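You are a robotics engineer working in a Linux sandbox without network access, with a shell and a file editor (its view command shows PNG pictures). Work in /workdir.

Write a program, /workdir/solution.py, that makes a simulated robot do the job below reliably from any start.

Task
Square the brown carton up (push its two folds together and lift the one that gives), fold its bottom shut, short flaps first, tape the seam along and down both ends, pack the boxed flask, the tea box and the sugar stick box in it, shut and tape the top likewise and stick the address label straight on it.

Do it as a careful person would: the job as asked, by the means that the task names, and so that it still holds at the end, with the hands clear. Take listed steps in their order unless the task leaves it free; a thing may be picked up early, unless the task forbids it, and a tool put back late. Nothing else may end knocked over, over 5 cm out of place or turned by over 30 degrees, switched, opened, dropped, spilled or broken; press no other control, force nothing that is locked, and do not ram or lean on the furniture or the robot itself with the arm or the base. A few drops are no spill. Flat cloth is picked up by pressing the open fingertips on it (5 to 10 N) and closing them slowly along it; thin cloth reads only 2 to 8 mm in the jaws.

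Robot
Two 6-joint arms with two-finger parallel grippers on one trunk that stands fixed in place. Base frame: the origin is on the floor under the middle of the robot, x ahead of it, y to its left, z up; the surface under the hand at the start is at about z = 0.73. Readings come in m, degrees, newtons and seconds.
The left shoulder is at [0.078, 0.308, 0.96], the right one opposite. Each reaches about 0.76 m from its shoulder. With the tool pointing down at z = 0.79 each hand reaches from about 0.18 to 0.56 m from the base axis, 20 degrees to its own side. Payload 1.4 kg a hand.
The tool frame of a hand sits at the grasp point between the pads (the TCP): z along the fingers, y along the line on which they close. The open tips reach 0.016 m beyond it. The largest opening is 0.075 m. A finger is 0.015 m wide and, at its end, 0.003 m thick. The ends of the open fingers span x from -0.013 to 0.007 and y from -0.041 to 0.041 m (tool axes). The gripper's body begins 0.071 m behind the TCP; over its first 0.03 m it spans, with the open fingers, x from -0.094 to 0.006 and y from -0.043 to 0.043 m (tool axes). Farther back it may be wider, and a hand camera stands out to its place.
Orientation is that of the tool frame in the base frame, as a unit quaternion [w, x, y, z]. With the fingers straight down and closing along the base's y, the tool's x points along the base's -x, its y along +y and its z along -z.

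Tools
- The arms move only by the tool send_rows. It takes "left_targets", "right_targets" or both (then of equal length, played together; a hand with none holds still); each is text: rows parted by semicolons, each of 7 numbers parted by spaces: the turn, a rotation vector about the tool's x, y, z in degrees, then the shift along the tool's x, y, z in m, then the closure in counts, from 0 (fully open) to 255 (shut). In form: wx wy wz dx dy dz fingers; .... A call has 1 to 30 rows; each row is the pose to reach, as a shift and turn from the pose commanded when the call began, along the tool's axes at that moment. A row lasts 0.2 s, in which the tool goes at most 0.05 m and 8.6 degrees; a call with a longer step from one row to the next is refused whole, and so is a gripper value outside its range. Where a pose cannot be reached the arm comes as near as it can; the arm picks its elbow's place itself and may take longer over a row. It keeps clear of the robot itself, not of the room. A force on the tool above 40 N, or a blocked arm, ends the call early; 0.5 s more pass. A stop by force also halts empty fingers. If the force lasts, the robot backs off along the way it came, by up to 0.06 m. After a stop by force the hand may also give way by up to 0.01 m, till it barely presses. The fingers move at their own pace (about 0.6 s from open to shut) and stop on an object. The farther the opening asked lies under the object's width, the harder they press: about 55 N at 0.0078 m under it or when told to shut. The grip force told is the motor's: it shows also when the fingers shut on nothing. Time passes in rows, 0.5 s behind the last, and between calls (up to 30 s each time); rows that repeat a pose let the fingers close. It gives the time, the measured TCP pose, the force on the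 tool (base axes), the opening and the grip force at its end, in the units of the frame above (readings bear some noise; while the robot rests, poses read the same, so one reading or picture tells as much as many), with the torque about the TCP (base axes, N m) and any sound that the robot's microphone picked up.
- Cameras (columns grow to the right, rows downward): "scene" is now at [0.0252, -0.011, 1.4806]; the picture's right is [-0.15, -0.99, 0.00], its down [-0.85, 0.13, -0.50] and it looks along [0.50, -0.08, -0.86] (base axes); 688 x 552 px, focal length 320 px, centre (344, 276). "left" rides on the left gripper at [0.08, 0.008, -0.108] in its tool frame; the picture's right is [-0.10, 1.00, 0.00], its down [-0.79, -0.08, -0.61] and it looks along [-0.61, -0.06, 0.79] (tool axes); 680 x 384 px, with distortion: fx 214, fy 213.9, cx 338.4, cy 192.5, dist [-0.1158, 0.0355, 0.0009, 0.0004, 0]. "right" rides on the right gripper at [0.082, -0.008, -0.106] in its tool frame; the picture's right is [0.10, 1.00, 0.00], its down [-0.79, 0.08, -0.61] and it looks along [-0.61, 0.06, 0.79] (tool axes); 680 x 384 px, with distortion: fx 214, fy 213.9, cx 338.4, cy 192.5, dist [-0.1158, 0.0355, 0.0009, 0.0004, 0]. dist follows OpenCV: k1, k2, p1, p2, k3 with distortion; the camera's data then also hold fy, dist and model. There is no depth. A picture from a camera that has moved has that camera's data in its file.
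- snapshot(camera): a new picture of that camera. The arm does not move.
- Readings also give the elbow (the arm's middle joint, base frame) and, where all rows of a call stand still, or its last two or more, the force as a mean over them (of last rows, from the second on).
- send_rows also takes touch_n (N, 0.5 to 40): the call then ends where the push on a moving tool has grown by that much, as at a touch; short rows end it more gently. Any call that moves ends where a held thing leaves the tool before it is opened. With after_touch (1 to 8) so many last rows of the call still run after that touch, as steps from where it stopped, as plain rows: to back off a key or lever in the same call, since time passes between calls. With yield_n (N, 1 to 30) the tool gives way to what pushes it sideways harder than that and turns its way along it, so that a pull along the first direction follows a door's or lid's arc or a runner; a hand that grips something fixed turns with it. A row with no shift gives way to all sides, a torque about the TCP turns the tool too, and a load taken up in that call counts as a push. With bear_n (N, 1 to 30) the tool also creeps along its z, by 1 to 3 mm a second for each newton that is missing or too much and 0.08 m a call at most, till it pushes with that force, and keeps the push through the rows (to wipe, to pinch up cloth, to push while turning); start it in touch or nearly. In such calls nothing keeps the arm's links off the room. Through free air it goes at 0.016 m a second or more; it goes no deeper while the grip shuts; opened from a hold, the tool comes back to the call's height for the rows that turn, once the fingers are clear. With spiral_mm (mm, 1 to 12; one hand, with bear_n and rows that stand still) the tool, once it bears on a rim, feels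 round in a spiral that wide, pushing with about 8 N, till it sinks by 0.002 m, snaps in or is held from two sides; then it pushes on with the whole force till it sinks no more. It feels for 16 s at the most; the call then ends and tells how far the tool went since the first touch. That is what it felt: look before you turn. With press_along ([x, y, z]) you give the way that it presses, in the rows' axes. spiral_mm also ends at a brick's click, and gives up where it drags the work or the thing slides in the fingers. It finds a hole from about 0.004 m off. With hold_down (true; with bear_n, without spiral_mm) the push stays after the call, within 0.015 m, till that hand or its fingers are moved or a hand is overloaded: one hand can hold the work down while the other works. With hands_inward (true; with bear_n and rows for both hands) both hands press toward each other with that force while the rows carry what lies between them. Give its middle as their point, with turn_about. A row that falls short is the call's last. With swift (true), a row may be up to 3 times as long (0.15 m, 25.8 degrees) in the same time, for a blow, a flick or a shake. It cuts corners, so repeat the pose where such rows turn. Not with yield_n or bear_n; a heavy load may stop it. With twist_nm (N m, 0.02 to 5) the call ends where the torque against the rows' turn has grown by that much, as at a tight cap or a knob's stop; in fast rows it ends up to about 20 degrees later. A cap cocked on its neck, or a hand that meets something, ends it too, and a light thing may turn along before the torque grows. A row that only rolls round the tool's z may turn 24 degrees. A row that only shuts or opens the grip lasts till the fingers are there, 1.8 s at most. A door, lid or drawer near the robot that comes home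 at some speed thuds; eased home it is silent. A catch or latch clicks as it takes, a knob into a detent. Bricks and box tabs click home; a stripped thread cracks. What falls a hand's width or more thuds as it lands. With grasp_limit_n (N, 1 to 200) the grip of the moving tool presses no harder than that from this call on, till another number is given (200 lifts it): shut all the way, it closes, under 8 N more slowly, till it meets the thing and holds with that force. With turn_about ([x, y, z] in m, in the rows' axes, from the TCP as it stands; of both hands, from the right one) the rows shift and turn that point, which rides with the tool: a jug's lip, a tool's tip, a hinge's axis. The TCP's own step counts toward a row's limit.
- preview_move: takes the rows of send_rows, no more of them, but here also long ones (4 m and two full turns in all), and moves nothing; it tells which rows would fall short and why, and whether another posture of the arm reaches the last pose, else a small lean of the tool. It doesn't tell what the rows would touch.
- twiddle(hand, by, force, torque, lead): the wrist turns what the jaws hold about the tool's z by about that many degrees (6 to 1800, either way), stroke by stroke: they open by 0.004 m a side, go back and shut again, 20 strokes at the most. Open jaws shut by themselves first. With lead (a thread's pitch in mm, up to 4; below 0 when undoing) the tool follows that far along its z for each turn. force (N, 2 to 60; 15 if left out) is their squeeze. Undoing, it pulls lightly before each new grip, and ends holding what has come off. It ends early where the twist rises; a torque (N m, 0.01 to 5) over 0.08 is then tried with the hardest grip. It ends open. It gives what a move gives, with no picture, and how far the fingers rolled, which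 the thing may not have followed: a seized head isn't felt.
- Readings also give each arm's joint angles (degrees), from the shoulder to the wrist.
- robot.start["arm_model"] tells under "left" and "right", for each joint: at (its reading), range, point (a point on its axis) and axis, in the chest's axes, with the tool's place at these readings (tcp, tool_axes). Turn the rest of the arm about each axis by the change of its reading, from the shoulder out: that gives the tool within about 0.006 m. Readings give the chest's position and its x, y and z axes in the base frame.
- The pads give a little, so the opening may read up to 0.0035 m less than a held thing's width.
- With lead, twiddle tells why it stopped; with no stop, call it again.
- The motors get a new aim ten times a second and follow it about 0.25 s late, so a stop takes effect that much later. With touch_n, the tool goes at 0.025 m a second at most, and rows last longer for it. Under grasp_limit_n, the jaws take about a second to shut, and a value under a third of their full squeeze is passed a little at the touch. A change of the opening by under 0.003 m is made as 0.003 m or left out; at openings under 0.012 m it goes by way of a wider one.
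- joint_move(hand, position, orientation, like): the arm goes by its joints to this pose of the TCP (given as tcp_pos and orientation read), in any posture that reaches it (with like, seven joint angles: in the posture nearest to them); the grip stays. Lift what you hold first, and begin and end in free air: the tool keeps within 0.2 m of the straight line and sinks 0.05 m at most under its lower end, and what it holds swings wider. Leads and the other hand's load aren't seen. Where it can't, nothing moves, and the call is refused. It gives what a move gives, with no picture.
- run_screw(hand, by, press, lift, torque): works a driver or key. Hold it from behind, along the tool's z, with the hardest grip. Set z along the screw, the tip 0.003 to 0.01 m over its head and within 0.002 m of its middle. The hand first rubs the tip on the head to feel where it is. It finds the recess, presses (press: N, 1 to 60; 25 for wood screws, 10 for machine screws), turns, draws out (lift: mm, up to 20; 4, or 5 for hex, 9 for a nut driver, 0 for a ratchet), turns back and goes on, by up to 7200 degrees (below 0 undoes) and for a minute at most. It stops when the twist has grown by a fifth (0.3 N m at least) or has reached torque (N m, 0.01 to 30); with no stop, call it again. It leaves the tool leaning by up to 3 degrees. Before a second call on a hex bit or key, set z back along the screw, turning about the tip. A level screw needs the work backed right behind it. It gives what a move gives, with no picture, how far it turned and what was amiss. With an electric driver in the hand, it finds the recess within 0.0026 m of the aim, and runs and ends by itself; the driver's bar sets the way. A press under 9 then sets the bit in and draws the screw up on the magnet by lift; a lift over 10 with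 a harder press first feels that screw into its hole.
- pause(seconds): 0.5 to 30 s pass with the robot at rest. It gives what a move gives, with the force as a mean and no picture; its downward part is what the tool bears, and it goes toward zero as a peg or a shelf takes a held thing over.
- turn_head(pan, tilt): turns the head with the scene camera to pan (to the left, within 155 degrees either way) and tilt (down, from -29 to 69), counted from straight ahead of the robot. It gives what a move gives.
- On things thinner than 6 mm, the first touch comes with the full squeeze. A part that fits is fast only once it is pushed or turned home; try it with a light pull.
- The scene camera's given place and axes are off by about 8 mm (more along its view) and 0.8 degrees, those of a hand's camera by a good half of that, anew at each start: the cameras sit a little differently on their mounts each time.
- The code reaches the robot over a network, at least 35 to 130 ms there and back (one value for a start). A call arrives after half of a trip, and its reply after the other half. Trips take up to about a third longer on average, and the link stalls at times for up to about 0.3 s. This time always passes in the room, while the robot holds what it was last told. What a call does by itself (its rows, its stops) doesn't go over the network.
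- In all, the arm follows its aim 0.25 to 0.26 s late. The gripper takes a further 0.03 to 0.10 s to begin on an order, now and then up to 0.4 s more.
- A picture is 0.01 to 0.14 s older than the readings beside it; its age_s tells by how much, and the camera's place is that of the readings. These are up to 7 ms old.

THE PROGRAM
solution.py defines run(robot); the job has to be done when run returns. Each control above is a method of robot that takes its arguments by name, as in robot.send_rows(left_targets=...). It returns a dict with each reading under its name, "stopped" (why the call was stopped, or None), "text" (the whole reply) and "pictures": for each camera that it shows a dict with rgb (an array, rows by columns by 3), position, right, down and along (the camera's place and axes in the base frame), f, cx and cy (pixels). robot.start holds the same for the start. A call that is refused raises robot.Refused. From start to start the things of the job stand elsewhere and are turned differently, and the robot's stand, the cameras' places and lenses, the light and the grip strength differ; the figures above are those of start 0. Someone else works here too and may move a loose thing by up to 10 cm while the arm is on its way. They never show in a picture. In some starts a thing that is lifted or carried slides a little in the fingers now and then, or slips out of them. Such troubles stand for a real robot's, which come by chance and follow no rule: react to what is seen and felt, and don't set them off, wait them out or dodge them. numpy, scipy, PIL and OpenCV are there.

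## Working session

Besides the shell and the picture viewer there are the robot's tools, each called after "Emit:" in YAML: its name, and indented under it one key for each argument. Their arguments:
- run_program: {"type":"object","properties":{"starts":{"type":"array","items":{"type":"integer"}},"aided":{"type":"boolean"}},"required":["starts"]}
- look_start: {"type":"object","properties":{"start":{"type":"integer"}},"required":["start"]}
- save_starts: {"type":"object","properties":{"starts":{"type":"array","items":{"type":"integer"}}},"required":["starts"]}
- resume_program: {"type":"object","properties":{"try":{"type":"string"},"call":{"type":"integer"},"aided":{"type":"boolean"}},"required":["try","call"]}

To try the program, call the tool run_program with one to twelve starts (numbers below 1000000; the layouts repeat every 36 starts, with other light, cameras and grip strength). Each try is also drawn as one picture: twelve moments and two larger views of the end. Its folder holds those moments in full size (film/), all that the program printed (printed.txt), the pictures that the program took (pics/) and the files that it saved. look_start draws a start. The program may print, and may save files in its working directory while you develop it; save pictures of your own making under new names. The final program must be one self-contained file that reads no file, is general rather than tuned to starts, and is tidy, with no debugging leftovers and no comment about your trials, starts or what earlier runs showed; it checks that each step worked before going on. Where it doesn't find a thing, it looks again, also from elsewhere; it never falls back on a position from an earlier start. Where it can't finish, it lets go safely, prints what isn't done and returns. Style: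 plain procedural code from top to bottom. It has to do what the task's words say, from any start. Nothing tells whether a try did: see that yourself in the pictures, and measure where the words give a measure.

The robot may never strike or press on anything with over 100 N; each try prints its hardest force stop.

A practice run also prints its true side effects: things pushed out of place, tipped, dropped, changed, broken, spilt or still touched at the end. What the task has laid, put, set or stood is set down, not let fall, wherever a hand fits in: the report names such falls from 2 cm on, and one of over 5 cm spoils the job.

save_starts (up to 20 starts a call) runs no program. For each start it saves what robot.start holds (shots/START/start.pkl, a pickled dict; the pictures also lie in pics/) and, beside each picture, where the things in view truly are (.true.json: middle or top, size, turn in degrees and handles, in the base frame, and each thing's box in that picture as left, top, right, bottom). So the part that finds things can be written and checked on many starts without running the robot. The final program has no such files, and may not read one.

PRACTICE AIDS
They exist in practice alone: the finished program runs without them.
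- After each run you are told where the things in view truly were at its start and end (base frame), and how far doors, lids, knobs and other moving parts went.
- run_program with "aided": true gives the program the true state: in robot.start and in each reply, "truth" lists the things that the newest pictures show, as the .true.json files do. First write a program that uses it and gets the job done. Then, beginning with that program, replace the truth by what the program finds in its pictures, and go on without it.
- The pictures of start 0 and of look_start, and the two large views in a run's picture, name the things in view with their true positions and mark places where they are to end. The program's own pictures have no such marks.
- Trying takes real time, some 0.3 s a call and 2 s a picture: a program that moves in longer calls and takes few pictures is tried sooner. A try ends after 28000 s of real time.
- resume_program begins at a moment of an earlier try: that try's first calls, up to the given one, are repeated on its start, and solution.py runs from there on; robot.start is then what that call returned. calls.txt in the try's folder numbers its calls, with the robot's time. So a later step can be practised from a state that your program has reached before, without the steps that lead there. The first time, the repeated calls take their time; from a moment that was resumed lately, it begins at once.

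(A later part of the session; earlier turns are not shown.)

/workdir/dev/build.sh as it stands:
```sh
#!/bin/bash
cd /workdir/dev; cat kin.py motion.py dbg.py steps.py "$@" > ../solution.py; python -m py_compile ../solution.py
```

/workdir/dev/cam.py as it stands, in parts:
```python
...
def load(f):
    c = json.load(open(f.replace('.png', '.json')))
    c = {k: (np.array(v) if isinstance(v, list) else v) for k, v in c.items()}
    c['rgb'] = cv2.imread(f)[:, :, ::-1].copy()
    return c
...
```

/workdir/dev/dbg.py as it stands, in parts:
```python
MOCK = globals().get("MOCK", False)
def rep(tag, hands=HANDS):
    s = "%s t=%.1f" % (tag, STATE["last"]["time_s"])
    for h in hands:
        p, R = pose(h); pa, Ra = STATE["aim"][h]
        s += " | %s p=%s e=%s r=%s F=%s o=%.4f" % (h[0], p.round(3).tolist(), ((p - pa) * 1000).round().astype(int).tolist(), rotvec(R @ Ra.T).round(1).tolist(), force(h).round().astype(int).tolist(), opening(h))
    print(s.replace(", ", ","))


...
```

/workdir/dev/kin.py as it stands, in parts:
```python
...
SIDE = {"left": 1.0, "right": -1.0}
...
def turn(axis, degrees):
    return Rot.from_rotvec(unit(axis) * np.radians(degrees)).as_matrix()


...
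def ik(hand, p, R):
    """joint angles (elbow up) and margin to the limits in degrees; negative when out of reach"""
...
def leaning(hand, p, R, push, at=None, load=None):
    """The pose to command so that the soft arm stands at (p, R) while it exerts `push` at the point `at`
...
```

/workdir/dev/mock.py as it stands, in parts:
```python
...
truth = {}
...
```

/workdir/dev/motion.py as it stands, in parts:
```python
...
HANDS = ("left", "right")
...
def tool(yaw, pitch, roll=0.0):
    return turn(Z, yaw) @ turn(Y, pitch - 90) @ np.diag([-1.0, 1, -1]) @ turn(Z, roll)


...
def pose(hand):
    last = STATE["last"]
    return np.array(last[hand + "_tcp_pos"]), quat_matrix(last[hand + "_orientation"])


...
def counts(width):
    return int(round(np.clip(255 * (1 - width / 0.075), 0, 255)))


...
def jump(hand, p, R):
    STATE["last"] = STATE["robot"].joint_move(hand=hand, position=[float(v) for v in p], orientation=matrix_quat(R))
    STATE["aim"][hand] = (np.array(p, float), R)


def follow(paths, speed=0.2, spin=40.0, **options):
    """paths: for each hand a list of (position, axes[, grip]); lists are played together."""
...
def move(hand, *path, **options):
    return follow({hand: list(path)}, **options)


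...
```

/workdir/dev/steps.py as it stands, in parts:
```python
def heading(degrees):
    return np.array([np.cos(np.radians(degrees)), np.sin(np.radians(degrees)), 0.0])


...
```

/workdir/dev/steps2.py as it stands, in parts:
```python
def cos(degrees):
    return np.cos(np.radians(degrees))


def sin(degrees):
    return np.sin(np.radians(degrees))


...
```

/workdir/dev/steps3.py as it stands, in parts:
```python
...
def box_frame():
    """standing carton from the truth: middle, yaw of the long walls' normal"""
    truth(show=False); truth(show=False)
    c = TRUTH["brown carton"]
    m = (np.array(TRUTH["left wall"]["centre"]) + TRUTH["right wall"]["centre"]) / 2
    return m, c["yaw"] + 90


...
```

```bash
cd /workdir; python - <<'E'
import json,glob
for s in range(36):
    f=glob.glob(f'shots/{s}/pics/*scene*.true.json')[0]
    d=json.load(open(f))
    d=d if isinstance(d,list) else d.get('things',d)
    T={t['name']:t for t in d}
    def g(n): 
        t=T.get(n); return '(%.2f %5.2f %4d)'%(t['centre'][0],t['centre'][1],t['yaw']) if t else '-'
    print(s,'lab',g('address label'),'car',g('brown carton'),'fl',g('boxed flask'),'te',g('tea box'),'su',g('sugar stick box'),[n for n in T if 'carton' not in n and n not in('address label','boxed flask','tea box','sugar stick box')] or '')
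E
```

```text
0 lab (0.56  0.06  -90) car - fl (0.33  0.04  -90) te (0.43  0.17    1) su (0.45 -0.03    0) ['label feeder']
1 lab (0.58  0.19  -95) car - fl (0.32  0.14 -105) te (0.49  0.18  106) su (0.44  0.07    2) 
2 lab (0.66  0.06  -90) car - fl (0.40  0.10   90) te (0.52  0.17   33) su (0.55 -0.03    0) 
3 lab (0.59  0.10  -98) car (0.43 -0.20  -96) fl (0.32  0.07  -85) te (0.37  0.25  131) su (0.48  0.05   77) 
4 lab (0.54  0.10 -121) car - fl (0.27  0.05  -90) te (0.39  0.11   17) su (0.44 -0.07  -12) 
5 lab (0.65  0.03 -103) car - fl (0.37  0.08  -84) te (0.56  0.17  -99) su (0.51  0.02   -8) ['label feeder']
6 lab (0.69  0.10  -84) car (0.52 -0.15  -93) fl (0.45  0.20  -94) te (0.62  0.25  -66) su (0.58  0.07   -2) 
7 lab (0.65  0.18  -79) car (0.43 -0.15  -85) fl (0.38  0.24   98) te (0.51  0.20   96) su (0.42  0.05   24) 
8 lab (0.65  0.21  -85) car - fl (0.42  0.15  -92) te (0.53  0.30  108) su (0.53  0.12  -13) 
9 lab (0.61  0.21  -90) car - fl (0.38  0.20  -90) te (0.50  0.30  173) su (0.50  0.12    0) ['label feeder']
10 lab (0.54  0.06  -86) car (0.30 -0.21  -83) fl (0.26  0.08  -78) te (0.39  0.04  -12) su (0.54 -0.09   30) ['label feeder']
11 lab (0.55  0.12  -78) car - fl (0.26  0.12  -94) te (0.41  0.25 -170) su (0.38  0.10   -4) ['label feeder', 'leaflet']
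12 lab (0.64 -0.01  -86) car (0.48 -0.23  -71) fl (0.33  0.10  -86) te (0.46  0.05   18) su (0.48  0.20 -163) 
13 lab (0.51  0.06  -90) car (0.48 -0.22  -93) fl (0.27  0.06   96) te (0.40  0.12   27) su (0.40 -0.01 -134) ['label feeder']
14 lab (0.62  0.21  -91) car - fl (0.31  0.18  -90) te (0.41  0.23  -85) su (0.57  0.10    5) ['label feeder']
15 lab (0.62  0.08  -96) car (0.45 -0.28  -81) fl (0.36  0.03  -94) te (0.48  0.11  -26) su (0.52 -0.07    8) 
16 lab (0.61  0.09 -102) car - fl (0.32  0.05   84) te (0.46  0.16   -5) su (0.44 -0.00   -9) 
17 lab (0.61  0.11  -90) car - fl (0.38  0.10  -90) te (0.50  0.21  -57) su (0.53  0.00  166) ['label feeder']
18 lab (0.68  0.02  -88) car - fl (0.39  0.12  -87) te (0.52  0.17   89) su (0.51  0.03   25) ['label feeder']
19 lab (0.58 -0.01  -71) car (0.43 -0.26  -88) fl (0.33  0.04  -86) te (0.45  0.15  112) su (0.45 -0.06   18) ['label feeder']
20 lab (0.66  0.11  -90) car - fl (0.43  0.10  -90) te (0.51  0.23   14) su (0.54  0.04  115) 
21 lab (0.68  0.08  -68) car (0.52 -0.24  -84) fl (0.42  0.02  -88) te (0.55  0.04 -177) su (0.71 -0.04    0) 
22 lab (0.61  0.21 -104) car (0.45 -0.16  -85) fl (0.38  0.19  -95) te (0.50  0.17 -114) su (0.63  0.00  144) 
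23 lab (0.64  0.20 -116) car (0.41 -0.08  -86) fl (0.37  0.21  -90) te (0.53  0.36   42) su (0.48  0.13    7) ['label feeder']
24 lab (0.62  0.16 -101) car (0.43 -0.13  -80) fl (0.33  0.15  -90) te (0.49  0.23 -157) su (0.43  0.09  -14) 
25 lab (0.57  0.15  -76) car (0.40 -0.09  -87) fl (0.29  0.26  -87) te (0.45  0.21  -16) su (0.42  0.10 -177) ['label feeder', 'red tape gun']
26 lab (0.57  0.22  -83) car (0.45 -0.10  -80) fl (0.34  0.14  -91) te (0.43  0.24  -60) su (0.45  0.07    0) ['label feeder']
27 lab (0.63  0.14 -111) car (0.47 -0.22  -69) fl (0.38  0.25  -95) te (0.50  0.18  115) su (0.42  0.05   36) 
28 lab (0.66  0.06  -90) car - fl (0.42 -0.00   82) te (0.56  0.16   69) su (0.53 -0.06 -178) 
29 lab (0.56  0.11  -90) car (0.44 -0.17  -90) fl (0.33  0.12  -75) te (0.45  0.22  129) su (0.46  0.06  171) 
30 lab (0.61  0.01  -90) car (0.49 -0.27  -90) fl (0.38  0.04  102) te (0.50 -0.02   80) su (0.39 -0.10  177) 
31 lab (0.64  0.01  -93) car - fl (0.33  0.09  -86) te (0.50  0.16 -161) su (0.43  0.01   86) 
32 lab (0.61  0.01  -90) car (0.49 -0.27  -90) fl (0.39  0.03   85) te (0.49  0.09 -139) su (0.51 -0.05 -119) ['label feeder']
33 lab (0.61  0.04 -124) car (0.52 -0.26 -116) fl (0.38  0.16   92) te (0.47  0.10   78) su (0.46 -0.04  178) ['label feeder']
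34 lab (0.61  0.17 -109) car (0.43 -0.13  -77) fl (0.32  0.11  -89) te (0.40  0.26    8) su (0.47  0.14   59) 
35 lab (0.65  0.08  -90) car - fl (0.35  0.12   89) te (0.56  0.19  -91) su (0.50  0.01  -12) 
```

View /workdir/v/top0.png

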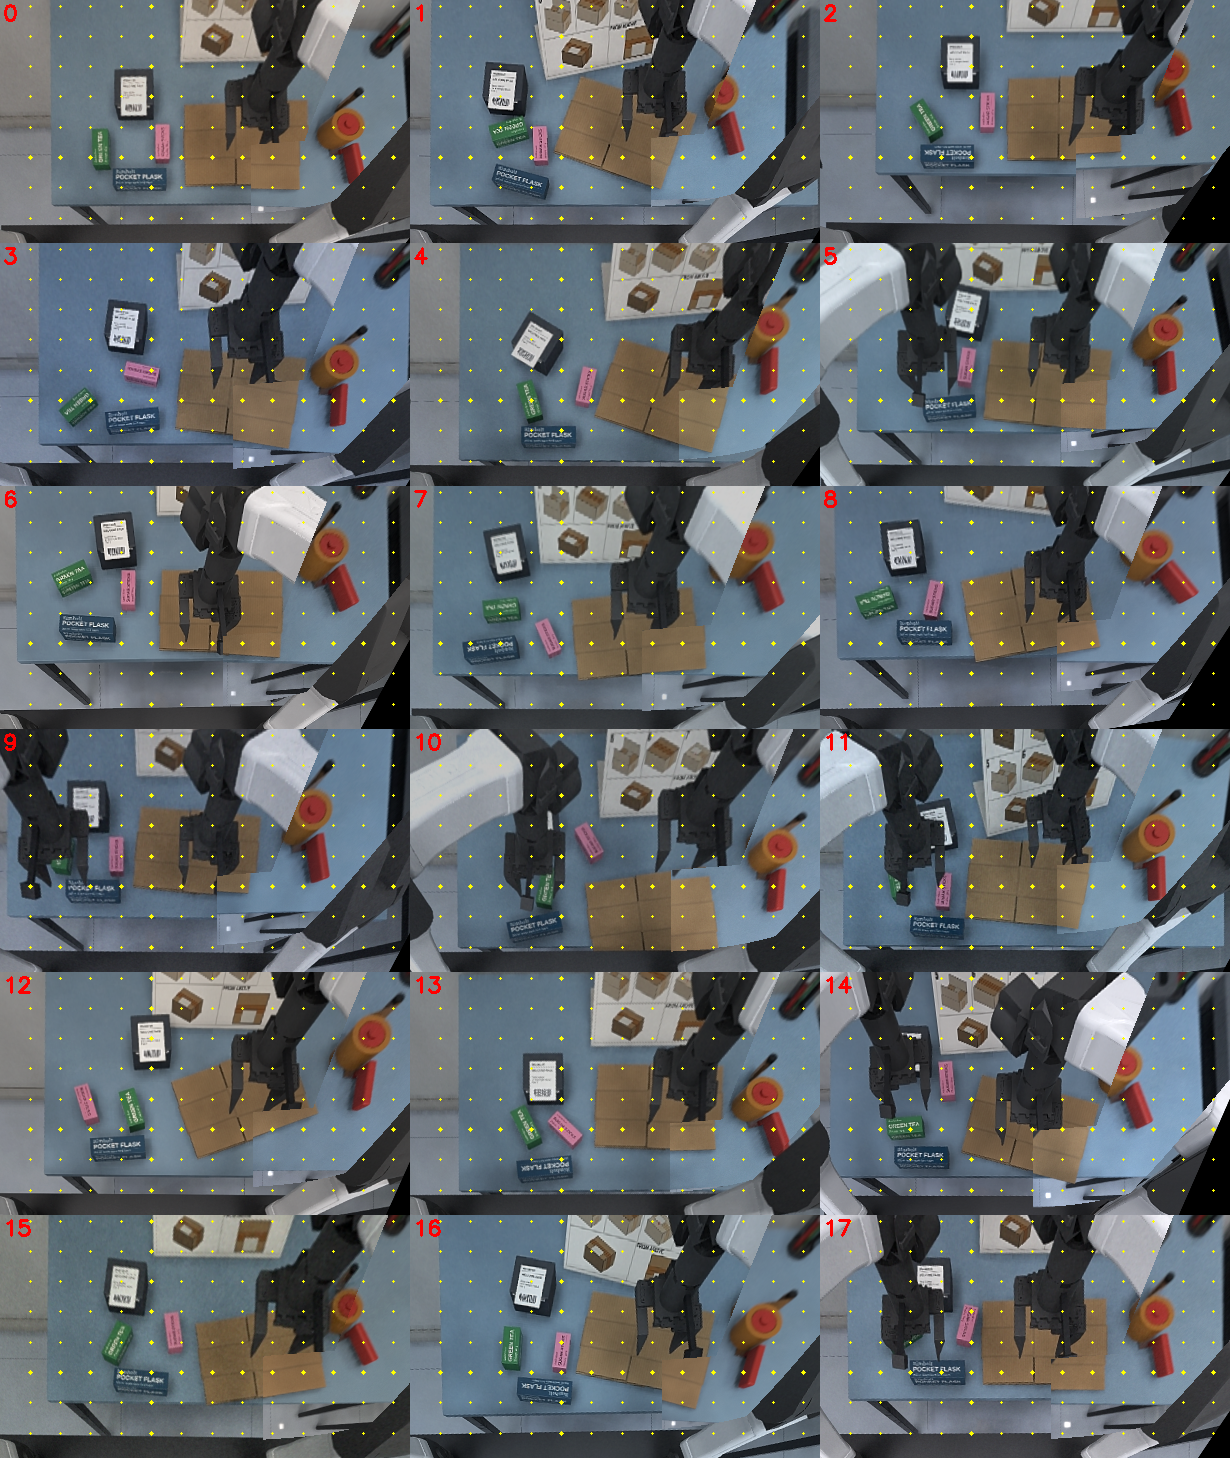

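```bash
cd /workdir/dev; cat > steps5.py <<'E'


def reaching(hand, tip, R0, spot=(0, 0, 0), least=0, margin=7, toward=None):
    """R0 leaned away from the shoulder just as far as the arm needs it"""
    out = tip - [0.06, 0.3 * SIDE[hand], 0] if toward is None else toward
    best = None
    for lean in range(least, 75):
        R = turn(np.cross(out, Z), lean) @ R0
        p = tip - R @ np.asarray(spot, float)
        m = ik(hand, p, R)[1]
        if m >= margin:
            return p, R
        if best is None or m > best[0]:
            best = (m, p, R)
    return best[1:]


def steer(c, yaw, goal, goal_yaw, rim):
    """left hand takes the far long flap and moves the carton"""
    def at(c, yaw, up, width, lean=None):
        tip = np.array([*c[:2], rim + up]) + 0.0868 * heading(yaw) + 0.06 * heading(yaw + 90)
        if lean is None:
            return reaching("left", tip, tool(yaw - 90, 90), toward=heading(yaw - 90), least=45) + (counts(width),)
        return tip, tool(yaw - 90, 90 - lean), counts(width)
    jump("left", *at(c, yaw, 0.125, 0.06)[:2])
    low = at(c, yaw, 0.06, 0.06)
    lean = np.degrees(np.arccos(-low[1][2, 2])); print("lean", lean)
    move("left", at(c, yaw, 0.115, 0.06), low, speed=0.08)
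    move("left", at(c, yaw, 0.06, 0, lean), grasp_limit_n=30)
    move("left", *[at(c[:2] + (goal - c[:2]) * f, yaw + (goal_yaw - yaw) * f, 0.062, 0, lean) for f in (0.25, 0.5, 0.75, 1)], speed=0.06, spin=20); rep("steered", ["left"])
    move("left", at(goal, goal_yaw, 0.06, 0.06, lean), at(goal, goal_yaw, 0.06, 0.06, lean), at(goal, goal_yaw, 0.06, 0.06, lean), at(goal, goal_yaw, 0.125, 0.06), speed=0.08); truth()


def long_flaps(c, yaw, rim, toe=25):
    def at(hand, out, up, push=(0, 0)):
        s = SIDE[hand]
        n = s * heading(yaw)
        tip = np.array([*c[:2], rim + up]) + (0.085 + out) * n
        if hand == "left":
            R = turn(heading(yaw - 90), toe) @ tool(yaw - 90, 38)
        else:
            R = tool(yaw, 55)
        return leaning(hand, tip - R @ [0, 0, 0.016], R, push[0] * n + push[1] * Z, tip) + (255,)
    def both(*ways, **options):
        return follow({h: [way(h) for way in ways] for h in HANDS}, **options)
    def arc(phi, r, f=3.5):
        return lambda h: at(h, 0.008 * cos(phi) - r * sin(phi), r * cos(phi) + 0.008 * sin(phi), (-f * cos(phi), -f * sin(phi)))
    for h in HANDS:
        jump(h, *at(h, 0.05, 0.125)[:2])
    both(lambda h: at(h, 0.04, 0.062), lambda h: at(h, 0.015, 0.062), speed=0.08, grasp_limit_n=200); truth()
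    both(*[arc(phi, 0.062) for phi in (0, 15, 30)], speed=0.05); rep("30"); truth()
    both(arc(45, 0.062), arc(60, 0.062, 4), speed=0.05); rep("60"); truth()
    both(arc(75, 0.062, 5), arc(90, 0.062, 6), speed=0.05); rep("90"); truth()
    both(arc(90, 0.062, 10), speed=0.05); rep("90"); truth()
    both(arc(60, 0.062, 0), arc(30, 0.062, 0), lambda h: at(h, 0.02, 0.11), speed=0.08); truth()
E
cat > ex17.py <<'E'


def main(robot):
    c, yaw = box_frame(); print(c, yaw)
    jump("right", [0.36, -0.42, 1.08], tool(0, 55))
    goal = np.array([0.45, -0.15])
    steer(c, yaw, goal, 55, 0.917)
    c, yaw = box_frame(); print(c, yaw)
    if MOCK: c, yaw = np.array([0.45, -0.15, 0]), 55
    long_flaps(c, yaw, 0.917)
E
./build.sh gun.py steps2.py steps3.py steps4.py steps5.py ex17.py; python mock.py ../runs/039_start22; python - <<'E'
exec(open('/workdir/dev/kin.py').read()); exec(open('/workdir/dev/motion.py').read()); exec(open('/workdir/dev/steps.py').read())
print(turn(heading(-35),25)@tool(-35,38)[:,2], heading(55))
E
```

```text
dry run ok
[ 0.7947 -0.2388 -0.558 ] [0.5736 0.8192 0.    ]
```

```bash
cd /workdir/dev; sed -i 's/turn(heading(yaw - 90), toe) @ tool(yaw - 90, 38)/turn(heading(yaw - 90), -toe) @ tool(yaw - 90, 38)/' steps5.py; ./build.sh gun.py steps2.py steps3.py steps4.py steps5.py ex17.py; python mock.py ../runs/039_start22
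```

```text
dry run ok
```

Emit:
resume_program:
  try: "039_start22"
  call: 102
  aided: true

```text
start 22: the program ran to its end; ended at 168 s after 25 calls; force stops 0; side effects: none; picture: runs/040_start22/film.png
truly, at the start (base frame, m): brown carton middle [0.445, -0.163, 0.732], turned -85.0 degrees; boxed flask middle [0.38, 0.192, 0.757], turned -95.0 degrees; brown carton inside top [0.401, -0.167, 0.818], turned -85.0 degrees; tea box middle [0.498, 0.166, 0.751], turned -114.0 degrees; sugar stick box middle [0.627, 0.003, 0.747], turned 144.0 degrees; address label middle [0.614, 0.207, 0.805], turned -104.0 degrees; brown carton left bottom flap middle [0.353, -0.136, 0.739], turned to 0.0 degrees (shut 90.0, open 0.0); brown carton front bottom flap middle [0.352, -0.171, 0.732], turned to 0.0 degrees (shut 90.0, open 0.0); brown carton left wall middle [0.442, -0.128, 0.739], turned to 2.0 degrees (shut 90.0, open 0.0); brown carton back bottom flap middle [0.366, -0.34, 0.742], turned to 0.0 degrees (shut 90.0, open 0.0); brown carton left top flap middle [0.532, -0.12, 0.739], turned to 0.0 degrees (shut 90.0, open 0.0); brown carton back wall middle [0.459, -0.332, 0.742], turned to 178.0 degrees (shut 90.0, open 0.0); brown carton front top flap middle [0.539, -0.155, 0.732], turned to 0.0 degrees (shut 90.0, open 0.0); brown carton back top flap middle [0.553, -0.324, 0.742], turned to 0.0 degrees (shut 90.0, open 0.0)
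truly, at the end (base frame, m): brown carton middle [0.379, -0.212, 0.866], turned -36.0 degrees; boxed flask middle [0.392, 0.387, 0.757], turned 174.0 degrees; brown carton inside top [0.429, -0.142, 0.911], turned -36.0 degrees; tea box middle [0.491, 0.168, 0.751], turned -120.0 degrees; sugar stick box middle [0.491, 0.302, 0.747], turned 177.0 degrees; address label middle [0.608, 0.232, 0.805], turned -118.0 degrees; brown carton back bottom flap middle [0.483, -0.074, 0.96], turned to 1.4 degrees (shut 90.0, open 0.0); brown carton front bottom flap middle [0.38, -0.211, 0.96], turned to 1.3 degrees (shut 90.0, open 0.0); brown carton back wall middle [0.484, -0.074, 0.866], turned to 91.6 degrees (shut 90.0, open 0.0); brown carton left bottom flap middle [0.364, -0.096, 0.93], turned to 67.6 degrees (shut 90.0, open 0.0); brown carton right bottom flap middle [0.497, -0.189, 0.925], turned to 73.8 degrees (shut 90.0, open 0.0); brown carton left wall middle [0.332, -0.072, 0.866], turned to 88.4 degrees (shut 90.0, open 0.0); brown carton right wall middle [0.53, -0.214, 0.866], turned to 88.4 degrees (shut 90.0, open 0.0); brown carton back top flap middle [0.481, -0.077, 0.773], turned to 5.3 degrees (shut 90.0, open 0.0); brown carton front top flap middle [0.379, -0.212, 0.773], turned to 1.0 degrees (shut 90.0, open 0.0); brown carton left top flap middle [0.332, -0.071, 0.776], turned to -1.3 degrees (shut 90.0, open 0.0)
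truly, parts that move: brown carton left bottom flap turns from 90 (shut) to 0 (open) degrees: 0 at the start, -0.4 to 129.5 on the way, 67.6 at the end; brown carton front bottom flap turns from 90 (shut) to 0 (open) degrees: 0 at the start, -3.2 to 7.3 on the way, 1.3 at the end; brown carton left wall turns from 90 (shut) to 0 (open) degrees: 2 at the start, 2 to 90.2 on the way, 88.4 at the end; brown carton back bottom flap turns from 90 (shut) to 0 (open) degrees: 0 at the start, -3.5 to 6.6 on the way, 1.4 at the end; brown carton left top flap turns from 90 (shut) to 0 (open) degrees: 0 at the start, -1.3 to 0 on the way, -1.3 at the end; brown carton back wall turns from 90 (shut) to 0 (open) degrees: 178 at the start, 89.8 to 178 on the way, 91.6 at the end; brown carton front top flap turns from 90 (shut) to 0 (open) degrees: 0 at the start, -14.1 to 1.4 on the way, 1 at the end; brown carton back top flap turns from 90 (shut) to 0 (open) degrees: 0 at the start, 0 to 18.1 on the way, 5.3 at the end
[ 0.4355 -0.1135  0.866 ] 1.0
lean 52.99999999999999
steered t=149.3 | l p=[0.448,-0.044,0.974] e=[-2,0,-5] r=[0.4,1.0,-0.7] F=[3,-1,2] o=0.0031
   T: kb=1 fb=-1 lb=67 lw=88 rb=74 ([0.385, -0.211, 0.866], -39.0, 90)
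[ 0.441  -0.1445  0.866 ] 51.0
   T: kb=1 fb=-1 lb=67 lw=88 rb=74 ([0.385, -0.211, 0.866], -39.0, 90)
30 t=158.1 | l p=[0.489,-0.066,0.982] e=[37,28,12] r=[1.2,-4.6,5.7] F=[2,10,3] o=0.0000 | r p=[0.388,-0.216,0.985] e=[-16,-25,-4] r=[-3.9,2.8,-3.3] F=[-6,-9,2] o=0.0000
   T: kb=5 kt=3 fb=7 lb=68 lw=90 rb=74 ([0.394, -0.213, 0.866], -38.0, 90)
60 t=159.8 | l p=[0.499,-0.061,0.98] e=[64,42,45] r=[-0.4,-9.5,8.8] F=[5,15,11] o=0.0000 | r p=[0.396,-0.211,0.984] e=[-15,-34,24] r=[-4.6,0.4,-4.5] F=[-12,-13,16] o=0.0000
   T: kb=5 kt=7 fb=7 ft=-4 lb=68 lw=90 rb=74 ([0.403, -0.209, 0.866], -38.0, 90)
90 t=161.7 | l p=[0.519,-0.051,0.978] e=[91,43,95] r=[-3.8,-18.0,11.9] F=[4,18,17] o=0.0000 | r p=[0.412,-0.201,0.974] e=[10,-23,58] r=[-1.6,-7.3,-3.5] F=[-14,-13,26] o=0.0000
   T: kb=6 kt=18 fb=6 ft=-14 lb=68 lw=89 rb=74 rt=1 ([0.417, -0.199, 0.864], -38.0, 91)
STOP stopped in row 4 (left hand): the arm was blocked (hand on something outside); the commanded pose is now the measured one
90 t=163.7 | l p=[0.532,-0.045,0.987] e=[0,0,0] r=[0.0,0.0,0.0] F=[2,1,1] o=0.0000 | r p=[0.411,-0.208,0.98] e=[0,0,0] r=[0.0,0.0,0.0] F=[-1,-3,3] o=0.0000
   T: kb=4 kt=6 fb=4 lb=68 lt=-1 lw=89 rb=74 ([0.421, -0.199, 0.866], -37.0, 90)
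   T: kb=1 kt=5 fb=1 ft=1 lb=67 lt=-1 lw=88 rb=73 ([0.379, -0.212, 0.866], -36.0, 90)
```

```bash
cd /workdir/dev
cat > steps6.py <<'E'


def at_box(hand, box, s, n, h, pitch, lean, width=0.0, finger=0, push=(0, 0, 0)):
    """fingertip at s toward the hand's own end, n toward the far wall, h over the rim; finger: +1 far, -1 near"""
    c, yaw, rim = box
    axes = np.column_stack([SIDE[hand] * heading(yaw + 90), heading(yaw), Z])
    R = turn(heading(yaw + 90), -lean) @ tool(yaw - 90 * SIDE[hand], pitch)
    tip = np.array([*c[:2], rim]) + axes @ [s, n, h]
    spot = np.array([0.003, SIDE[hand] * finger * width / 2, 0.016])
    return leaning(hand, tip - R @ spot, R, axes @ push, tip) + (counts(width),)


def far_flap(box):
    L = lambda *a, **k: at_box("left", box, *a, **k)
    R = lambda *a, **k: at_box("right", box, *a, **k)
    jump("right", *R(0.065, -0.025, 0.11, 55, 15)[:2])
    jump("left", *L(0.065, 0.035, 0.11, 62, 25, 0.075, -1)[:2])
    follow({"right": [R(0.065, -0.025, 0.06, 60, 8), R(0.065, -0.025, -0.008, 60, 5, push=(0, 0, -5))],
            "left": [L(0.065, 0.05, 0.06, 68, 25, 0.075, -1), L(0.065, 0.055, -0.008, 70, 25, 0.075, -1, (0, 0, -5))]}, speed=0.05, grasp_limit_n=200); rep("held"); truth()
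    move("left", L(0.065, 0.055, -0.008, 70, 35, 0.05, -1, (0, -0.5, -5)), L(0.065, 0.055, -0.008, 70, 47, 0.027, -1, (0, -1, -6)), speed=0.05, spin=15); rep("rolled", ["left"]); truth()
    def arc(phi, r, lean, width, f):
        return L(0.065, 0.085 - r * sin(phi) + 0.004 * cos(phi), r * cos(phi) + 0.004 * sin(phi), 70, lean, width, 1, (0, -f * cos(phi), -f * sin(phi)))
    move("left", arc(47, 0.06, 47, 0.027, 2), speed=0.05); rep("slid", ["left"]); truth()
    move("left", arc(55, 0.062, 25, 0.045, 2.5), arc(70, 0.062, 12, 0.045, 3), arc(90, 0.062, 5, 0.045, 6), speed=0.05, spin=20); rep("down", ["left"]); truth()
    move("right", R(0.08, -0.025, 0.11, 55, 15), speed=0.08); truth()


def near_flap(box):
    R = lambda *a, **k: at_box("right", box, *a, **k)
    def arc(phi, r, f):
        return R(0.02, -0.085 + r * sin(phi) - 0.007 * cos(phi), r * cos(phi) + 0.005 * sin(phi), 50, 15, push=(0, f * cos(phi), -f * sin(phi)))
    move("right", R(0.04, -0.12, 0.11, 50, 15), R(0.02, -0.12, 0.062, 50, 15), speed=0.08)
    move("right", *[arc(phi, 0.062, 1 + phi / 30) for phi in (0, 15, 30, 45)], speed=0.05); rep("45"); truth()
    move("right", *[arc(phi, 0.062, 1 + phi / 30) for phi in (60, 75, 90)], arc(90, 0.062, 6), speed=0.05); rep("90"); truth()
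E
cat > ex18.py <<'E'


def main(robot):
    c, yaw = box_frame(); print(c, yaw)
    box = (c, yaw, 0.917)
    far_flap(box)
    near_flap(box)
    follow({h: [(pose(h)[0] + 0.1 * Z + 0.03 * SIDE[h] * Y, turn(Y, -15) @ pose(h)[1])] for h in HANDS}, speed=0.08); truth()
E
./build.sh gun.py steps2.py steps3.py steps5.py steps6.py ex18.py; python mock.py ../runs/039_start22
```

```text
dry run ok
```

Emit:
resume_program:
  try: "039_start22"
  call: 102
  aided: true

```text
start 22: the program ran to its end; ended at 165 s after 21 calls; force stops 0; side effects: none; picture: runs/041_start22/film.png
truly, at the start (base frame, m): brown carton middle [0.445, -0.163, 0.732], turned -85.0 degrees; boxed flask middle [0.38, 0.192, 0.757], turned -95.0 degrees; brown carton inside top [0.401, -0.167, 0.818], turned -85.0 degrees; tea box middle [0.498, 0.166, 0.751], turned -114.0 degrees; sugar stick box middle [0.627, 0.003, 0.747], turned 144.0 degrees; address label middle [0.614, 0.207, 0.805], turned -104.0 degrees; brown carton left bottom flap middle [0.353, -0.136, 0.739], turned to 0.0 degrees (shut 90.0, open 0.0); brown carton front bottom flap middle [0.352, -0.171, 0.732], turned to 0.0 degrees (shut 90.0, open 0.0); brown carton left wall middle [0.442, -0.128, 0.739], turned to 2.0 degrees (shut 90.0, open 0.0); brown carton back bottom flap middle [0.366, -0.34, 0.742], turned to 0.0 degrees (shut 90.0, open 0.0); brown carton left top flap middle [0.532, -0.12, 0.739], turned to 0.0 degrees (shut 90.0, open 0.0); brown carton back wall middle [0.459, -0.332, 0.742], turned to 178.0 degrees (shut 90.0, open 0.0); brown carton front top flap middle [0.539, -0.155, 0.732], turned to 0.0 degrees (shut 90.0, open 0.0); brown carton back top flap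 middle [0.553, -0.324, 0.742], turned to 0.0 degrees (shut 90.0, open 0.0)
truly, at the end (base frame, m): brown carton middle [0.293, -0.137, 0.866], turned -76.0 degrees; boxed flask middle [0.392, 0.387, 0.757], turned 174.0 degrees; brown carton inside top [0.378, -0.116, 0.911], turned -76.0 degrees; tea box middle [0.491, 0.168, 0.751], turned -120.0 degrees; sugar stick box middle [0.491, 0.302, 0.747], turned 177.0 degrees; address label middle [0.608, 0.232, 0.805], turned -118.0 degrees; brown carton back bottom flap middle [0.455, -0.103, 0.96], turned to 11.1 degrees (shut 90.0, open 0.0); brown carton left bottom flap middle [0.358, -0.04, 0.929], turned to 68.4 degrees (shut 90.0, open 0.0); brown carton right bottom flap middle [0.399, -0.195, 0.915], turned to 87.1 degrees (shut 90.0, open 0.0); brown carton front bottom flap middle [0.292, -0.137, 0.96], turned to -1.4 degrees (shut 90.0, open 0.0); brown carton left wall middle [0.349, 0.0, 0.866], turned to 88.0 degrees (shut 90.0, open 0.0); brown carton right wall middle [0.408, -0.237, 0.866], turned to 88.0 degrees (shut 90.0, open 0.0); brown carton back wall middle [0.463, -0.101, 0.866], turned to 92.0 degrees (shut 90.0, open 0.0); brown carton left top flap middle [0.349, 0.0, 0.777], turned to 0.1 degrees (shut 90.0, open 0.0); brown carton right top flap middle [0.408, -0.237, 0.777], turned to -0.0 degrees (shut 90.0, open 0.0); brown carton back top flap middle [0.462, -0.101, 0.773], turned to 1.4 degrees (shut 90.0, open 0.0)
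truly, parts that move: brown carton left bottom flap turns from 90 (shut) to 0 (open) degrees: 0 at the start, 0 to 103.8 on the way, 68.4 at the end; brown carton front bottom flap turns from 90 (shut) to 0 (open) degrees: 0 at the start, -1.4 to 0 on the way, -1.4 at the end; brown carton left wall turns from 90 (shut) to 0 (open) degrees: 2 at the start, 2 to 88.9 on the way, 88 at the end; brown carton back bottom flap turns from 90 (shut) to 0 (open) degrees: 0 at the start, -1.4 to 27 on the way, 11.1 at the end; brown carton left top flap turns from 90 (shut) to 0 (open) degrees: 0 at the start, 0 to 0.1 on the way, 0.1 at the end; brown carton back wall turns from 90 (shut) to 0 (open) degrees: 178 at the start, 91.1 to 178 on the way, 92 at the end; brown carton front top flap turns from 90 (shut) to 0 (open) degrees: 0 at the start, 0 to 4.4 on the way, 0.8 at the end; brown carton back top flap turns from 90 (shut) to 0 (open) degrees: 0 at the start, -1.4 to 4.1 on the way, 1.4 at the end
[ 0.4355 -0.1135  0.866 ] 1.0
held t=144.7 | l p=[0.512,-0.041,0.933] e=[8,-5,23] r=[-2.5,-2.8,-0.2] F=[2,-2,6] o=0.0750 | r p=[0.405,-0.187,0.919] e=[4,3,8] r=[0.6,-1.4,0.2] F=[2,0,2] o=0.0000
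   T: kb=1 kt=1 fb=-1 ft=1 lb=103 lw=87 rb=107 ([0.349, -0.112, 0.866], -89.0, 90)
STOP stopped in row 6 (left hand): the held thing left the tool; the commanded pose is now the measured one
rolled t=146.9 | l p=[0.507,-0.047,0.944] e=[0,0,0] r=[0.0,0.0,0.0] F=[1,0,1] o=0.0258
   T: kb=27 kt=-1 fb=-1 ft=1 lb=84 lw=88 rb=107 ([0.342, -0.111, 0.866], -90.0, 89)
slid t=148.8 | l p=[0.458,-0.044,0.961] e=[10,0,14] r=[-2.5,-1.8,2.0] F=[6,-3,2] o=0.0258
   T: kb=25 kt=-1 fb=-1 ft=4 lb=82 lw=87 rb=112 ([0.31, -0.119, 0.865], -84.0, 82)
down t=152.2 | l p=[0.425,-0.041,0.94] e=[4,-4,32] r=[-2.0,-3.7,-1.5] F=[3,-2,10] o=0.0448
   T: kb=12 fb=-1 lb=81 lw=87 rb=102 ([0.292, -0.14, 0.866], -76.0, 90)
   T: kb=12 fb=-1 lb=81 lw=87 rb=99 ([0.292, -0.14, 0.866], -76.0, 90)
45 t=160.2 | l p=[0.426,-0.04,0.94] e=[5,-4,32] r=[-1.8,-3.7,-1.3] F=[-2,0,8] o=0.0448 | r p=[0.392,-0.144,0.985] e=[-1,2,10] r=[0.8,-0.6,0.1] F=[-2,0,1] o=0.0000
   T: kb=13 fb=-1 lb=81 lw=87 rb=97 ([0.292, -0.14, 0.866], -76.0, 90)
90 t=162.7 | l p=[0.427,-0.035,0.939] e=[6,2,30] r=[-0.4,-4.2,-0.9] F=[-2,0,8] o=0.0448 | r p=[0.406,-0.142,0.945] e=[15,11,33] r=[4.2,-5.4,0.6] F=[0,-2,6] o=0.0000
   T: kb=13 kt=4 fb=-1 lb=82 lw=87 rb=87 ([0.296, -0.137, 0.866], -76.0, 89)
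   T: kb=11 kt=1 fb=-1 lb=68 lw=88 rb=87 ([0.293, -0.137, 0.866], -76.0, 90)
```

```bash
cd /workdir/dev
cat > steps6.py <<'E'


def at_box(hand, box, s, n, h, toe, lean, across=False, width=0.0, finger=0, push=(0, 0, 0)):
    """fingertip at s toward the hand's own end, n toward the far wall, h over the rim; finger: +1 far or outer, -1 near or inner"""
    c, yaw, rim = box
    side = SIDE[hand]
    axes = np.column_stack([side * heading(yaw + 90), heading(yaw), Z])
    R = turn(heading(yaw + 90), -lean) @ turn(heading(yaw), -side * toe) @ tool(yaw - 90 * side * across, 90)
    tip = np.array([*c[:2], rim]) + axes @ [s, n, h]
    spot = np.array([0.003, side * finger * (width / 2 + 0.002), 0.016])
    return leaning(hand, tip - R @ spot, R, axes @ push, tip) + (counts(width),)


def long_flaps(box):
    L = lambda *a, **k: at_box("left", box, *a, **k)
    R = lambda *a, **k: at_box("right", box, *a, **k)
    jump("right", *R(0.16, 0.1, 0.12, 45, 30, True)[:2])
    jump("left", *L(-0.05, -0.02, 0.145, 32, 25, False, 0.075, -1)[:2])
    move("left", L(-0.065, -0.035, 0.07, 25, 15, False, 0.075, -1), L(-0.07, -0.04, 0.03, 25, 12, False, 0.075, -1, (0, 0, -2)), speed=0.05); rep("half", ["left"]); truth()
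    move("left", L(-0.07, -0.04, -0.003, 25, 12, False, 0.075, -1, (0, 0, -6)), speed=0.05); rep("held", ["left"]); truth(); truth("left", False); truth("right", False)
    def far(phi, r, f):
        return R(0.07, 0.085 - r * sin(phi) + 0.007 * cos(phi), r * cos(phi) + 0.005 * sin(phi), 45, 22, True, push=(0, -f * cos(phi), -f * sin(phi)))
    move("right", R(0.08, 0.125, 0.11, 45, 28, True), R(0.07, 0.125, 0.062, 45, 22, True), speed=0.08, grasp_limit_n=200)
    move("right", *[far(phi, 0.062, 1 + phi / 30) for phi in (0, 15, 30)], speed=0.05); rep("30"); truth()
    move("right", *[far(phi, 0.062, 1 + phi / 30) for phi in (45, 60)], speed=0.05); rep("60"); truth()
    move("left", L(-0.05, -0.035, 0.07, 25, 15, False, 0.075, -1), L(-0.03, -0.03, 0.145, 32, 25, False, 0.075, -1), speed=0.08); truth()
    move("right", far(75, 0.062, 4), far(90, 0.062, 8), speed=0.05); rep("90"); truth()
    def near(phi, r, f):
        return L(0.07, -0.085 + r * sin(phi) - 0.004 * cos(phi), r * cos(phi) + 0.004 * sin(phi), 45, 0, True, 0.075, -1, (0, f * cos(phi), -f * sin(phi)))
    move("left", L(0.08, -0.11, 0.12, 45, 10, True, 0.075, -1), L(0.07, -0.11, 0.062, 45, 0, True, 0.075, -1), speed=0.1)
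    move("left", *[near(phi, 0.062, 1 + phi / 30) for phi in (0, 15, 30, 45)], speed=0.05); rep("45"); truth()
    move("left", near(60, 0.058, 3.5), near(75, 0.053, 4.5), L(0.07, 0, 0.004, 45, 0, True, 0.075, 0, (0, 0, -12)), speed=0.05); rep("90"); truth()
    move("right", R(0.16, 0.03, 0.12, 45, 22, True), speed=0.08); rep("free"); truth()
E
cat > ex18.py <<'E'


def main(robot):
    c, yaw = box_frame(); print(c, yaw)
    long_flaps((c, yaw, 0.917))
E
./build.sh gun.py steps2.py steps3.py steps6.py ex18.py; python mock.py ../runs/039_start22; python - <<'E'
exec(open('/workdir/solution.py').read())
print(at_box('left',(np.array([0.4,0,0]),0,0.917),0,0,0,25,12)[1][:,2], at_box('right',(np.array([0.4,0,0]),0,0.917),0,0,0,45,12,True)[1])
E
```

```text
dry run ok
[ 0.1884 -0.4226 -0.8865] [[ 0.147  -0.9781  0.147 ]
 [-0.7071  0.      0.7071]
 [-0.6917 -0.2079 -0.6917]]
```

Emit:
resume_program:
  try: "039_start22"
  call: 102
  aided: true

```text
start 22: the program ran to its end; ended at 171 s after 26 calls; force stops 0; side effects: wp carton left bottom is still touched; wp carton back bottom is still touched; picture: runs/042_start22/film.png
truly, at the start (base frame, m): brown carton middle [0.445, -0.163, 0.732], turned -85.0 degrees; boxed flask middle [0.38, 0.192, 0.757], turned -95.0 degrees; brown carton inside top [0.401, -0.167, 0.818], turned -85.0 degrees; tea box middle [0.498, 0.166, 0.751], turned -114.0 degrees; sugar stick box middle [0.627, 0.003, 0.747], turned 144.0 degrees; address label middle [0.614, 0.207, 0.805], turned -104.0 degrees; brown carton left bottom flap middle [0.353, -0.136, 0.739], turned to 0.0 degrees (shut 90.0, open 0.0); brown carton front bottom flap middle [0.352, -0.171, 0.732], turned to 0.0 degrees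 (shut 90.0, open 0.0); brown carton left wall middle [0.442, -0.128, 0.739], turned to 2.0 degrees (shut 90.0, open 0.0); brown carton back bottom flap middle [0.366, -0.34, 0.742], turned to 0.0 degrees (shut 90.0, open 0.0); brown carton left top flap middle [0.532, -0.12, 0.739], turned to 0.0 degrees (shut 90.0, open 0.0); brown carton back wall middle [0.459, -0.332, 0.742], turned to 178.0 degrees (shut 90.0, open 0.0); brown carton front top flap middle [0.539, -0.155, 0.732], turned to 0.0 degrees (shut 90.0, open 0.0); brown carton back top flap middle [0.553, -0.324, 0.742], turned to 0.0 degrees (shut 90.0, open 0.0)
truly, at the end (base frame, m): brown carton middle [0.313, -0.01, 0.866], turned -131.0 degrees; boxed flask middle [0.392, 0.387, 0.757], turned 174.0 degrees; brown carton inside top [0.378, -0.068, 0.911], turned -131.0 degrees; tea box middle [0.491, 0.168, 0.751], turned -120.0 degrees; sugar stick box middle [0.491, 0.302, 0.747], turned 177.0 degrees; address label middle [0.608, 0.232, 0.805], turned -118.0 degrees; brown carton left bottom flap middle [0.435, -0.004, 0.889], turned to 123.7 degrees (shut 90.0, open 0.0); brown carton back wall middle [0.443, -0.126, 0.866], turned to 90.4 degrees (shut 90.0, open 0.0); brown carton back bottom flap middle [0.439, -0.123, 0.96], turned to 6.8 degrees (shut 90.0, open 0.0); brown carton front bottom flap middle [0.314, -0.011, 0.96], turned to 1.2 degrees (shut 90.0, open 0.0); brown carton right bottom flap middle [0.325, -0.129, 0.925], turned to 74.1 degrees (shut 90.0, open 0.0); brown carton back top flap middle [0.443, -0.127, 0.773], turned to -0.9 degrees (shut 90.0, open 0.0); brown carton front top flap middle [0.314, -0.011, 0.773], turned to 0.5 degrees (shut 90.0, open 0.0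); brown carton right wall middle [0.298, -0.16, 0.866], turned to 89.6 degrees (shut 90.0, open 0.0); brown carton right top flap middle [0.297, -0.16, 0.777], turned to 0.0 degrees (shut 90.0, open 0.0); label feeder middle [0.631, 0.22, 0.767], turned -118.0 degrees
truly, parts that move: brown carton left bottom flap turns from 90 (shut) to 0 (open) degrees: 0 at the start, 0 to 123.7 on the way, 123.7 at the end; brown carton front bottom flap turns from 90 (shut) to 0 (open) degrees: 0 at the start, -1.5 to 4.2 on the way, 1.2 at the end; brown carton left wall turns from 90 (shut) to 0 (open) degrees: 2 at the start, 2 to 92.1 on the way, 89.6 at the end; brown carton back bottom flap turns from 90 (shut) to 0 (open) degrees: 0 at the start, -1.4 to 21.8 on the way, 6.8 at the end; brown carton left top flap turns from 90 (shut) to 0 (open) degrees: 0 at the start, 0 to 0 on the way, 0 at the end; brown carton back wall turns from 90 (shut) to 0 (open) degrees: 178 at the start, 87.9 to 178 on the way, 90.4 at the end; brown carton front top flap turns from 90 (shut) to 0 (open) degrees: 0 at the start, 0 to 4.4 on the way, 0.5 at the end; brown carton back top flap turns from 90 (shut) to 0 (open) degrees: 0 at the start, -1.7 to 1.3 on the way, -0.9 at the end
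[ 0.4355 -0.1135  0.866 ] 1.0
half t=144.0 | l p=[0.4,-0.135,0.936] e=[3,0,4] r=[-0.3,-0.6,-0.2] F=[-6,6,-2] o=0.0750
   T: kb=-1 kt=1 fb=-1 ft=1 lb=68 lw=87 rb=75 ([0.348, -0.112, 0.866], -89.0, 90)
held t=145.9 | l p=[0.399,-0.134,0.907] e=[9,-15,32] r=[-5.4,-2.8,-0.0] F=[1,-2,5] o=0.0750
   T: kb=-1 kt=1 fb=-1 ft=1 lb=88 lw=87 rb=104 ([0.347, -0.106, 0.866], -89.0, 90)
30 t=151.7 | l p=[0.389,-0.133,0.905] e=[-1,-13,30] r=[-4.8,-0.8,-0.6] F=[1,-2,6] o=0.0748 | r p=[0.499,-0.196,0.988] e=[20,-5,12] r=[-0.3,-5.6,-0.0] F=[4,-1,2] o=0.0000
   T: kb=11 kt=1 fb=4 ft=4 lb=89 lw=92 rb=106 ([0.329, -0.103, 0.866], -96.0, 90)
60 t=153.4 | l p=[0.388,-0.133,0.905] e=[-1,-14,29] r=[-4.8,-0.7,-0.8] F=[1,-2,7] o=0.0748 | r p=[0.483,-0.196,0.986] e=[33,-2,37] r=[0.8,-11.1,0.6] F=[7,0,8] o=0.0000
   T: kb=21 fb=4 ft=4 lb=89 lw=92 rb=106 ([0.327, -0.103, 0.866], -96.0, 90)
   T: kb=7 kt=-1 fb=1 ft=1 lb=71 lw=89 rb=74 ([0.312, -0.046, 0.866], -112.0, 90)
90 t=158.7 | l p=[0.41,-0.104,1.054] e=[-1,-2,-3] r=[0.1,0.3,0.1] F=[1,-2,2] o=0.0750 | r p=[0.436,-0.203,0.914] e=[7,2,15] r=[1.6,-2.3,-0.2] F=[0,-1,5] o=0.0000
   T: kb=7 kt=-1 fb=1 ft=2 lb=69 lw=89 rb=74 ([0.284, -0.028, 0.865], -119.0, 88)
45 t=164.9 | l p=[0.432,-0.034,0.979] e=[-9,-5,8] r=[-0.9,1.3,-1.1] F=[-7,2,-2] o=0.0748 | r p=[0.439,-0.203,0.913] e=[10,1,14] r=[1.5,-2.5,-1.1] F=[2,-1,5] o=0.0000
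   T: kb=7 kt=-1 fb=1 lb=69 lw=89 rb=74 ([0.301, -0.017, 0.866], -127.0, 90)
90 t=168.3 | l p=[0.421,-0.02,0.906] e=[13,-19,32] r=[-5.9,-4.9,-1.7] F=[-6,3,5] o=0.0748 | r p=[0.439,-0.204,0.914] e=[11,0,15] r=[1.7,-2.3,-1.4] F=[2,-1,6] o=0.0000
   T: kb=7 fb=1 lb=122 lw=89 rb=74 ([0.313, -0.011, 0.866], -131.0, 90)
free t=171.2 | l p=[0.421,-0.019,0.905] e=[14,-18,31] r=[-5.7,-4.8,-1.5] F=[-2,0,4] o=0.0750 | r p=[0.463,-0.284,1.048] e=[0,-1,-1] r=[-0.3,-0.1,-0.1] F=[-3,2,-3] o=0.0000
   T: kb=6 fb=1 lb=123 lw=89 rb=74 ([0.313, -0.01, 0.866], -131.0, 90)
```

```bash
cd /workdir/dev
cat > steps6.py <<'E'


def at_box(hand, box, s, n, h, toe, lean, spin=0, width=0.0, finger=0, push=(0, 0, 0), x=0.003):
    """fingertip at s toward the hand's own end, n toward the far wall, h over the rim; finger: +1 or -1 on the tool's y"""
    c, yaw, rim = box
    side = SIDE[hand]
    axes = np.column_stack([side * heading(yaw + 90), heading(yaw), Z])
    R = turn(heading(yaw + 90), -lean) @ turn(heading(yaw), -side * toe) @ tool(yaw + spin, 90)
    tip = np.array([*c[:2], rim]) + axes @ [s, n, h]
    spot = np.array([x, finger * (width / 2 + 0.002), 0.016])
    return leaning(hand, tip - R @ spot, R, axes @ push, tip) + (counts(width),)


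def long_flaps(box):
    L = lambda *a, **k: at_box("left", box, *a, **k)
    R = lambda *a, **k: at_box("right", box, *a, **k)
    jump("left", *L(0.18, 0.1, 0.11, 50, 30, -90)[:2])
    jump("right", *R(-0.058, -0.02, 0.12, 38, 15, -90, x=-0.013)[:2])
    move("right", R(-0.058, -0.03, 0.07, 38, 6, -90, x=-0.013), R(-0.058, -0.032, 0.04, 38, 3, -90, x=-0.013), speed=0.06, grasp_limit_n=200); rep("half", ["right"]); truth()
    move("right", R(-0.058, -0.032, -0.016, 38, 3, -90, push=(0, 0, -5), x=-0.013), speed=0.05); rep("held", ["right"]); truth()
    def far(phi, r, f):
        return L(0.09, 0.085 - r * sin(phi) + 0.007 * cos(phi), r * cos(phi) + 0.005 * sin(phi), 50, 18, -90, push=(0, -f * cos(phi), -f * sin(phi)))
    move("left", L(0.1, 0.125, 0.11, 50, 28, -90), L(0.09, 0.125, 0.062, 50, 18, -90), speed=0.08)
    move("left", *[far(phi, 0.062, 1 + phi / 30) for phi in (0, 15, 30)], speed=0.05); rep("30"); truth()
    move("left", *[far(phi, 0.062, 1 + phi / 30) for phi in (45, 55)], speed=0.05); rep("55"); truth()
    move("right", R(-0.04, -0.032, 0.06, 38, 6, -90, x=-0.013), R(0, -0.025, 0.12, 38, 15, -90, x=-0.013), speed=0.08); truth()
    move("left", far(75, 0.062, 4), far(90, 0.062, 8), speed=0.05); rep("90"); truth()
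    def near(phi, r, f):
        return R(0.0, -0.085 + r * sin(phi) - 0.007 * cos(phi), r * cos(phi) + 0.005 * sin(phi), 38, 15, -90, push=(0, f * cos(phi), -f * sin(phi)), x=-0.013)
    move("right", R(0, -0.12, 0.12, 38, 15, -90, x=-0.013), R(0, -0.12, 0.062, 38, 15, -90, x=-0.013), speed=0.1)
    move("right", *[near(phi, 0.062, 1 + phi / 30) for phi in (0, 15, 30, 45)], speed=0.05); rep("45"); truth()
    move("right", near(60, 0.062, 3), near(75, 0.062, 4), near(90, 0.062, 7), speed=0.05); rep("90"); truth()
    move("left", L(0.08, 0.03, 0.075, 50, 10, -90), L(0.08, 0, 0.08, 50, 5, -90, 0.075), L(0.08, 0, 0.08, 50, 5, -90, 0.075), speed=0.06); truth()
    move("left", L(0.08, 0, 0.004, 50, 0, -90, 0.075, 0, (0, 0, -12)), speed=0.05)
    move("right", R(0.05, -0.04, 0.12, 38, 15, -90, x=-0.013), speed=0.08); rep("free"); truth()
E
./build.sh gun.py steps2.py steps3.py steps6.py ex18.py; python mock.py ../runs/039_start22
```

```text
dry run ok
```

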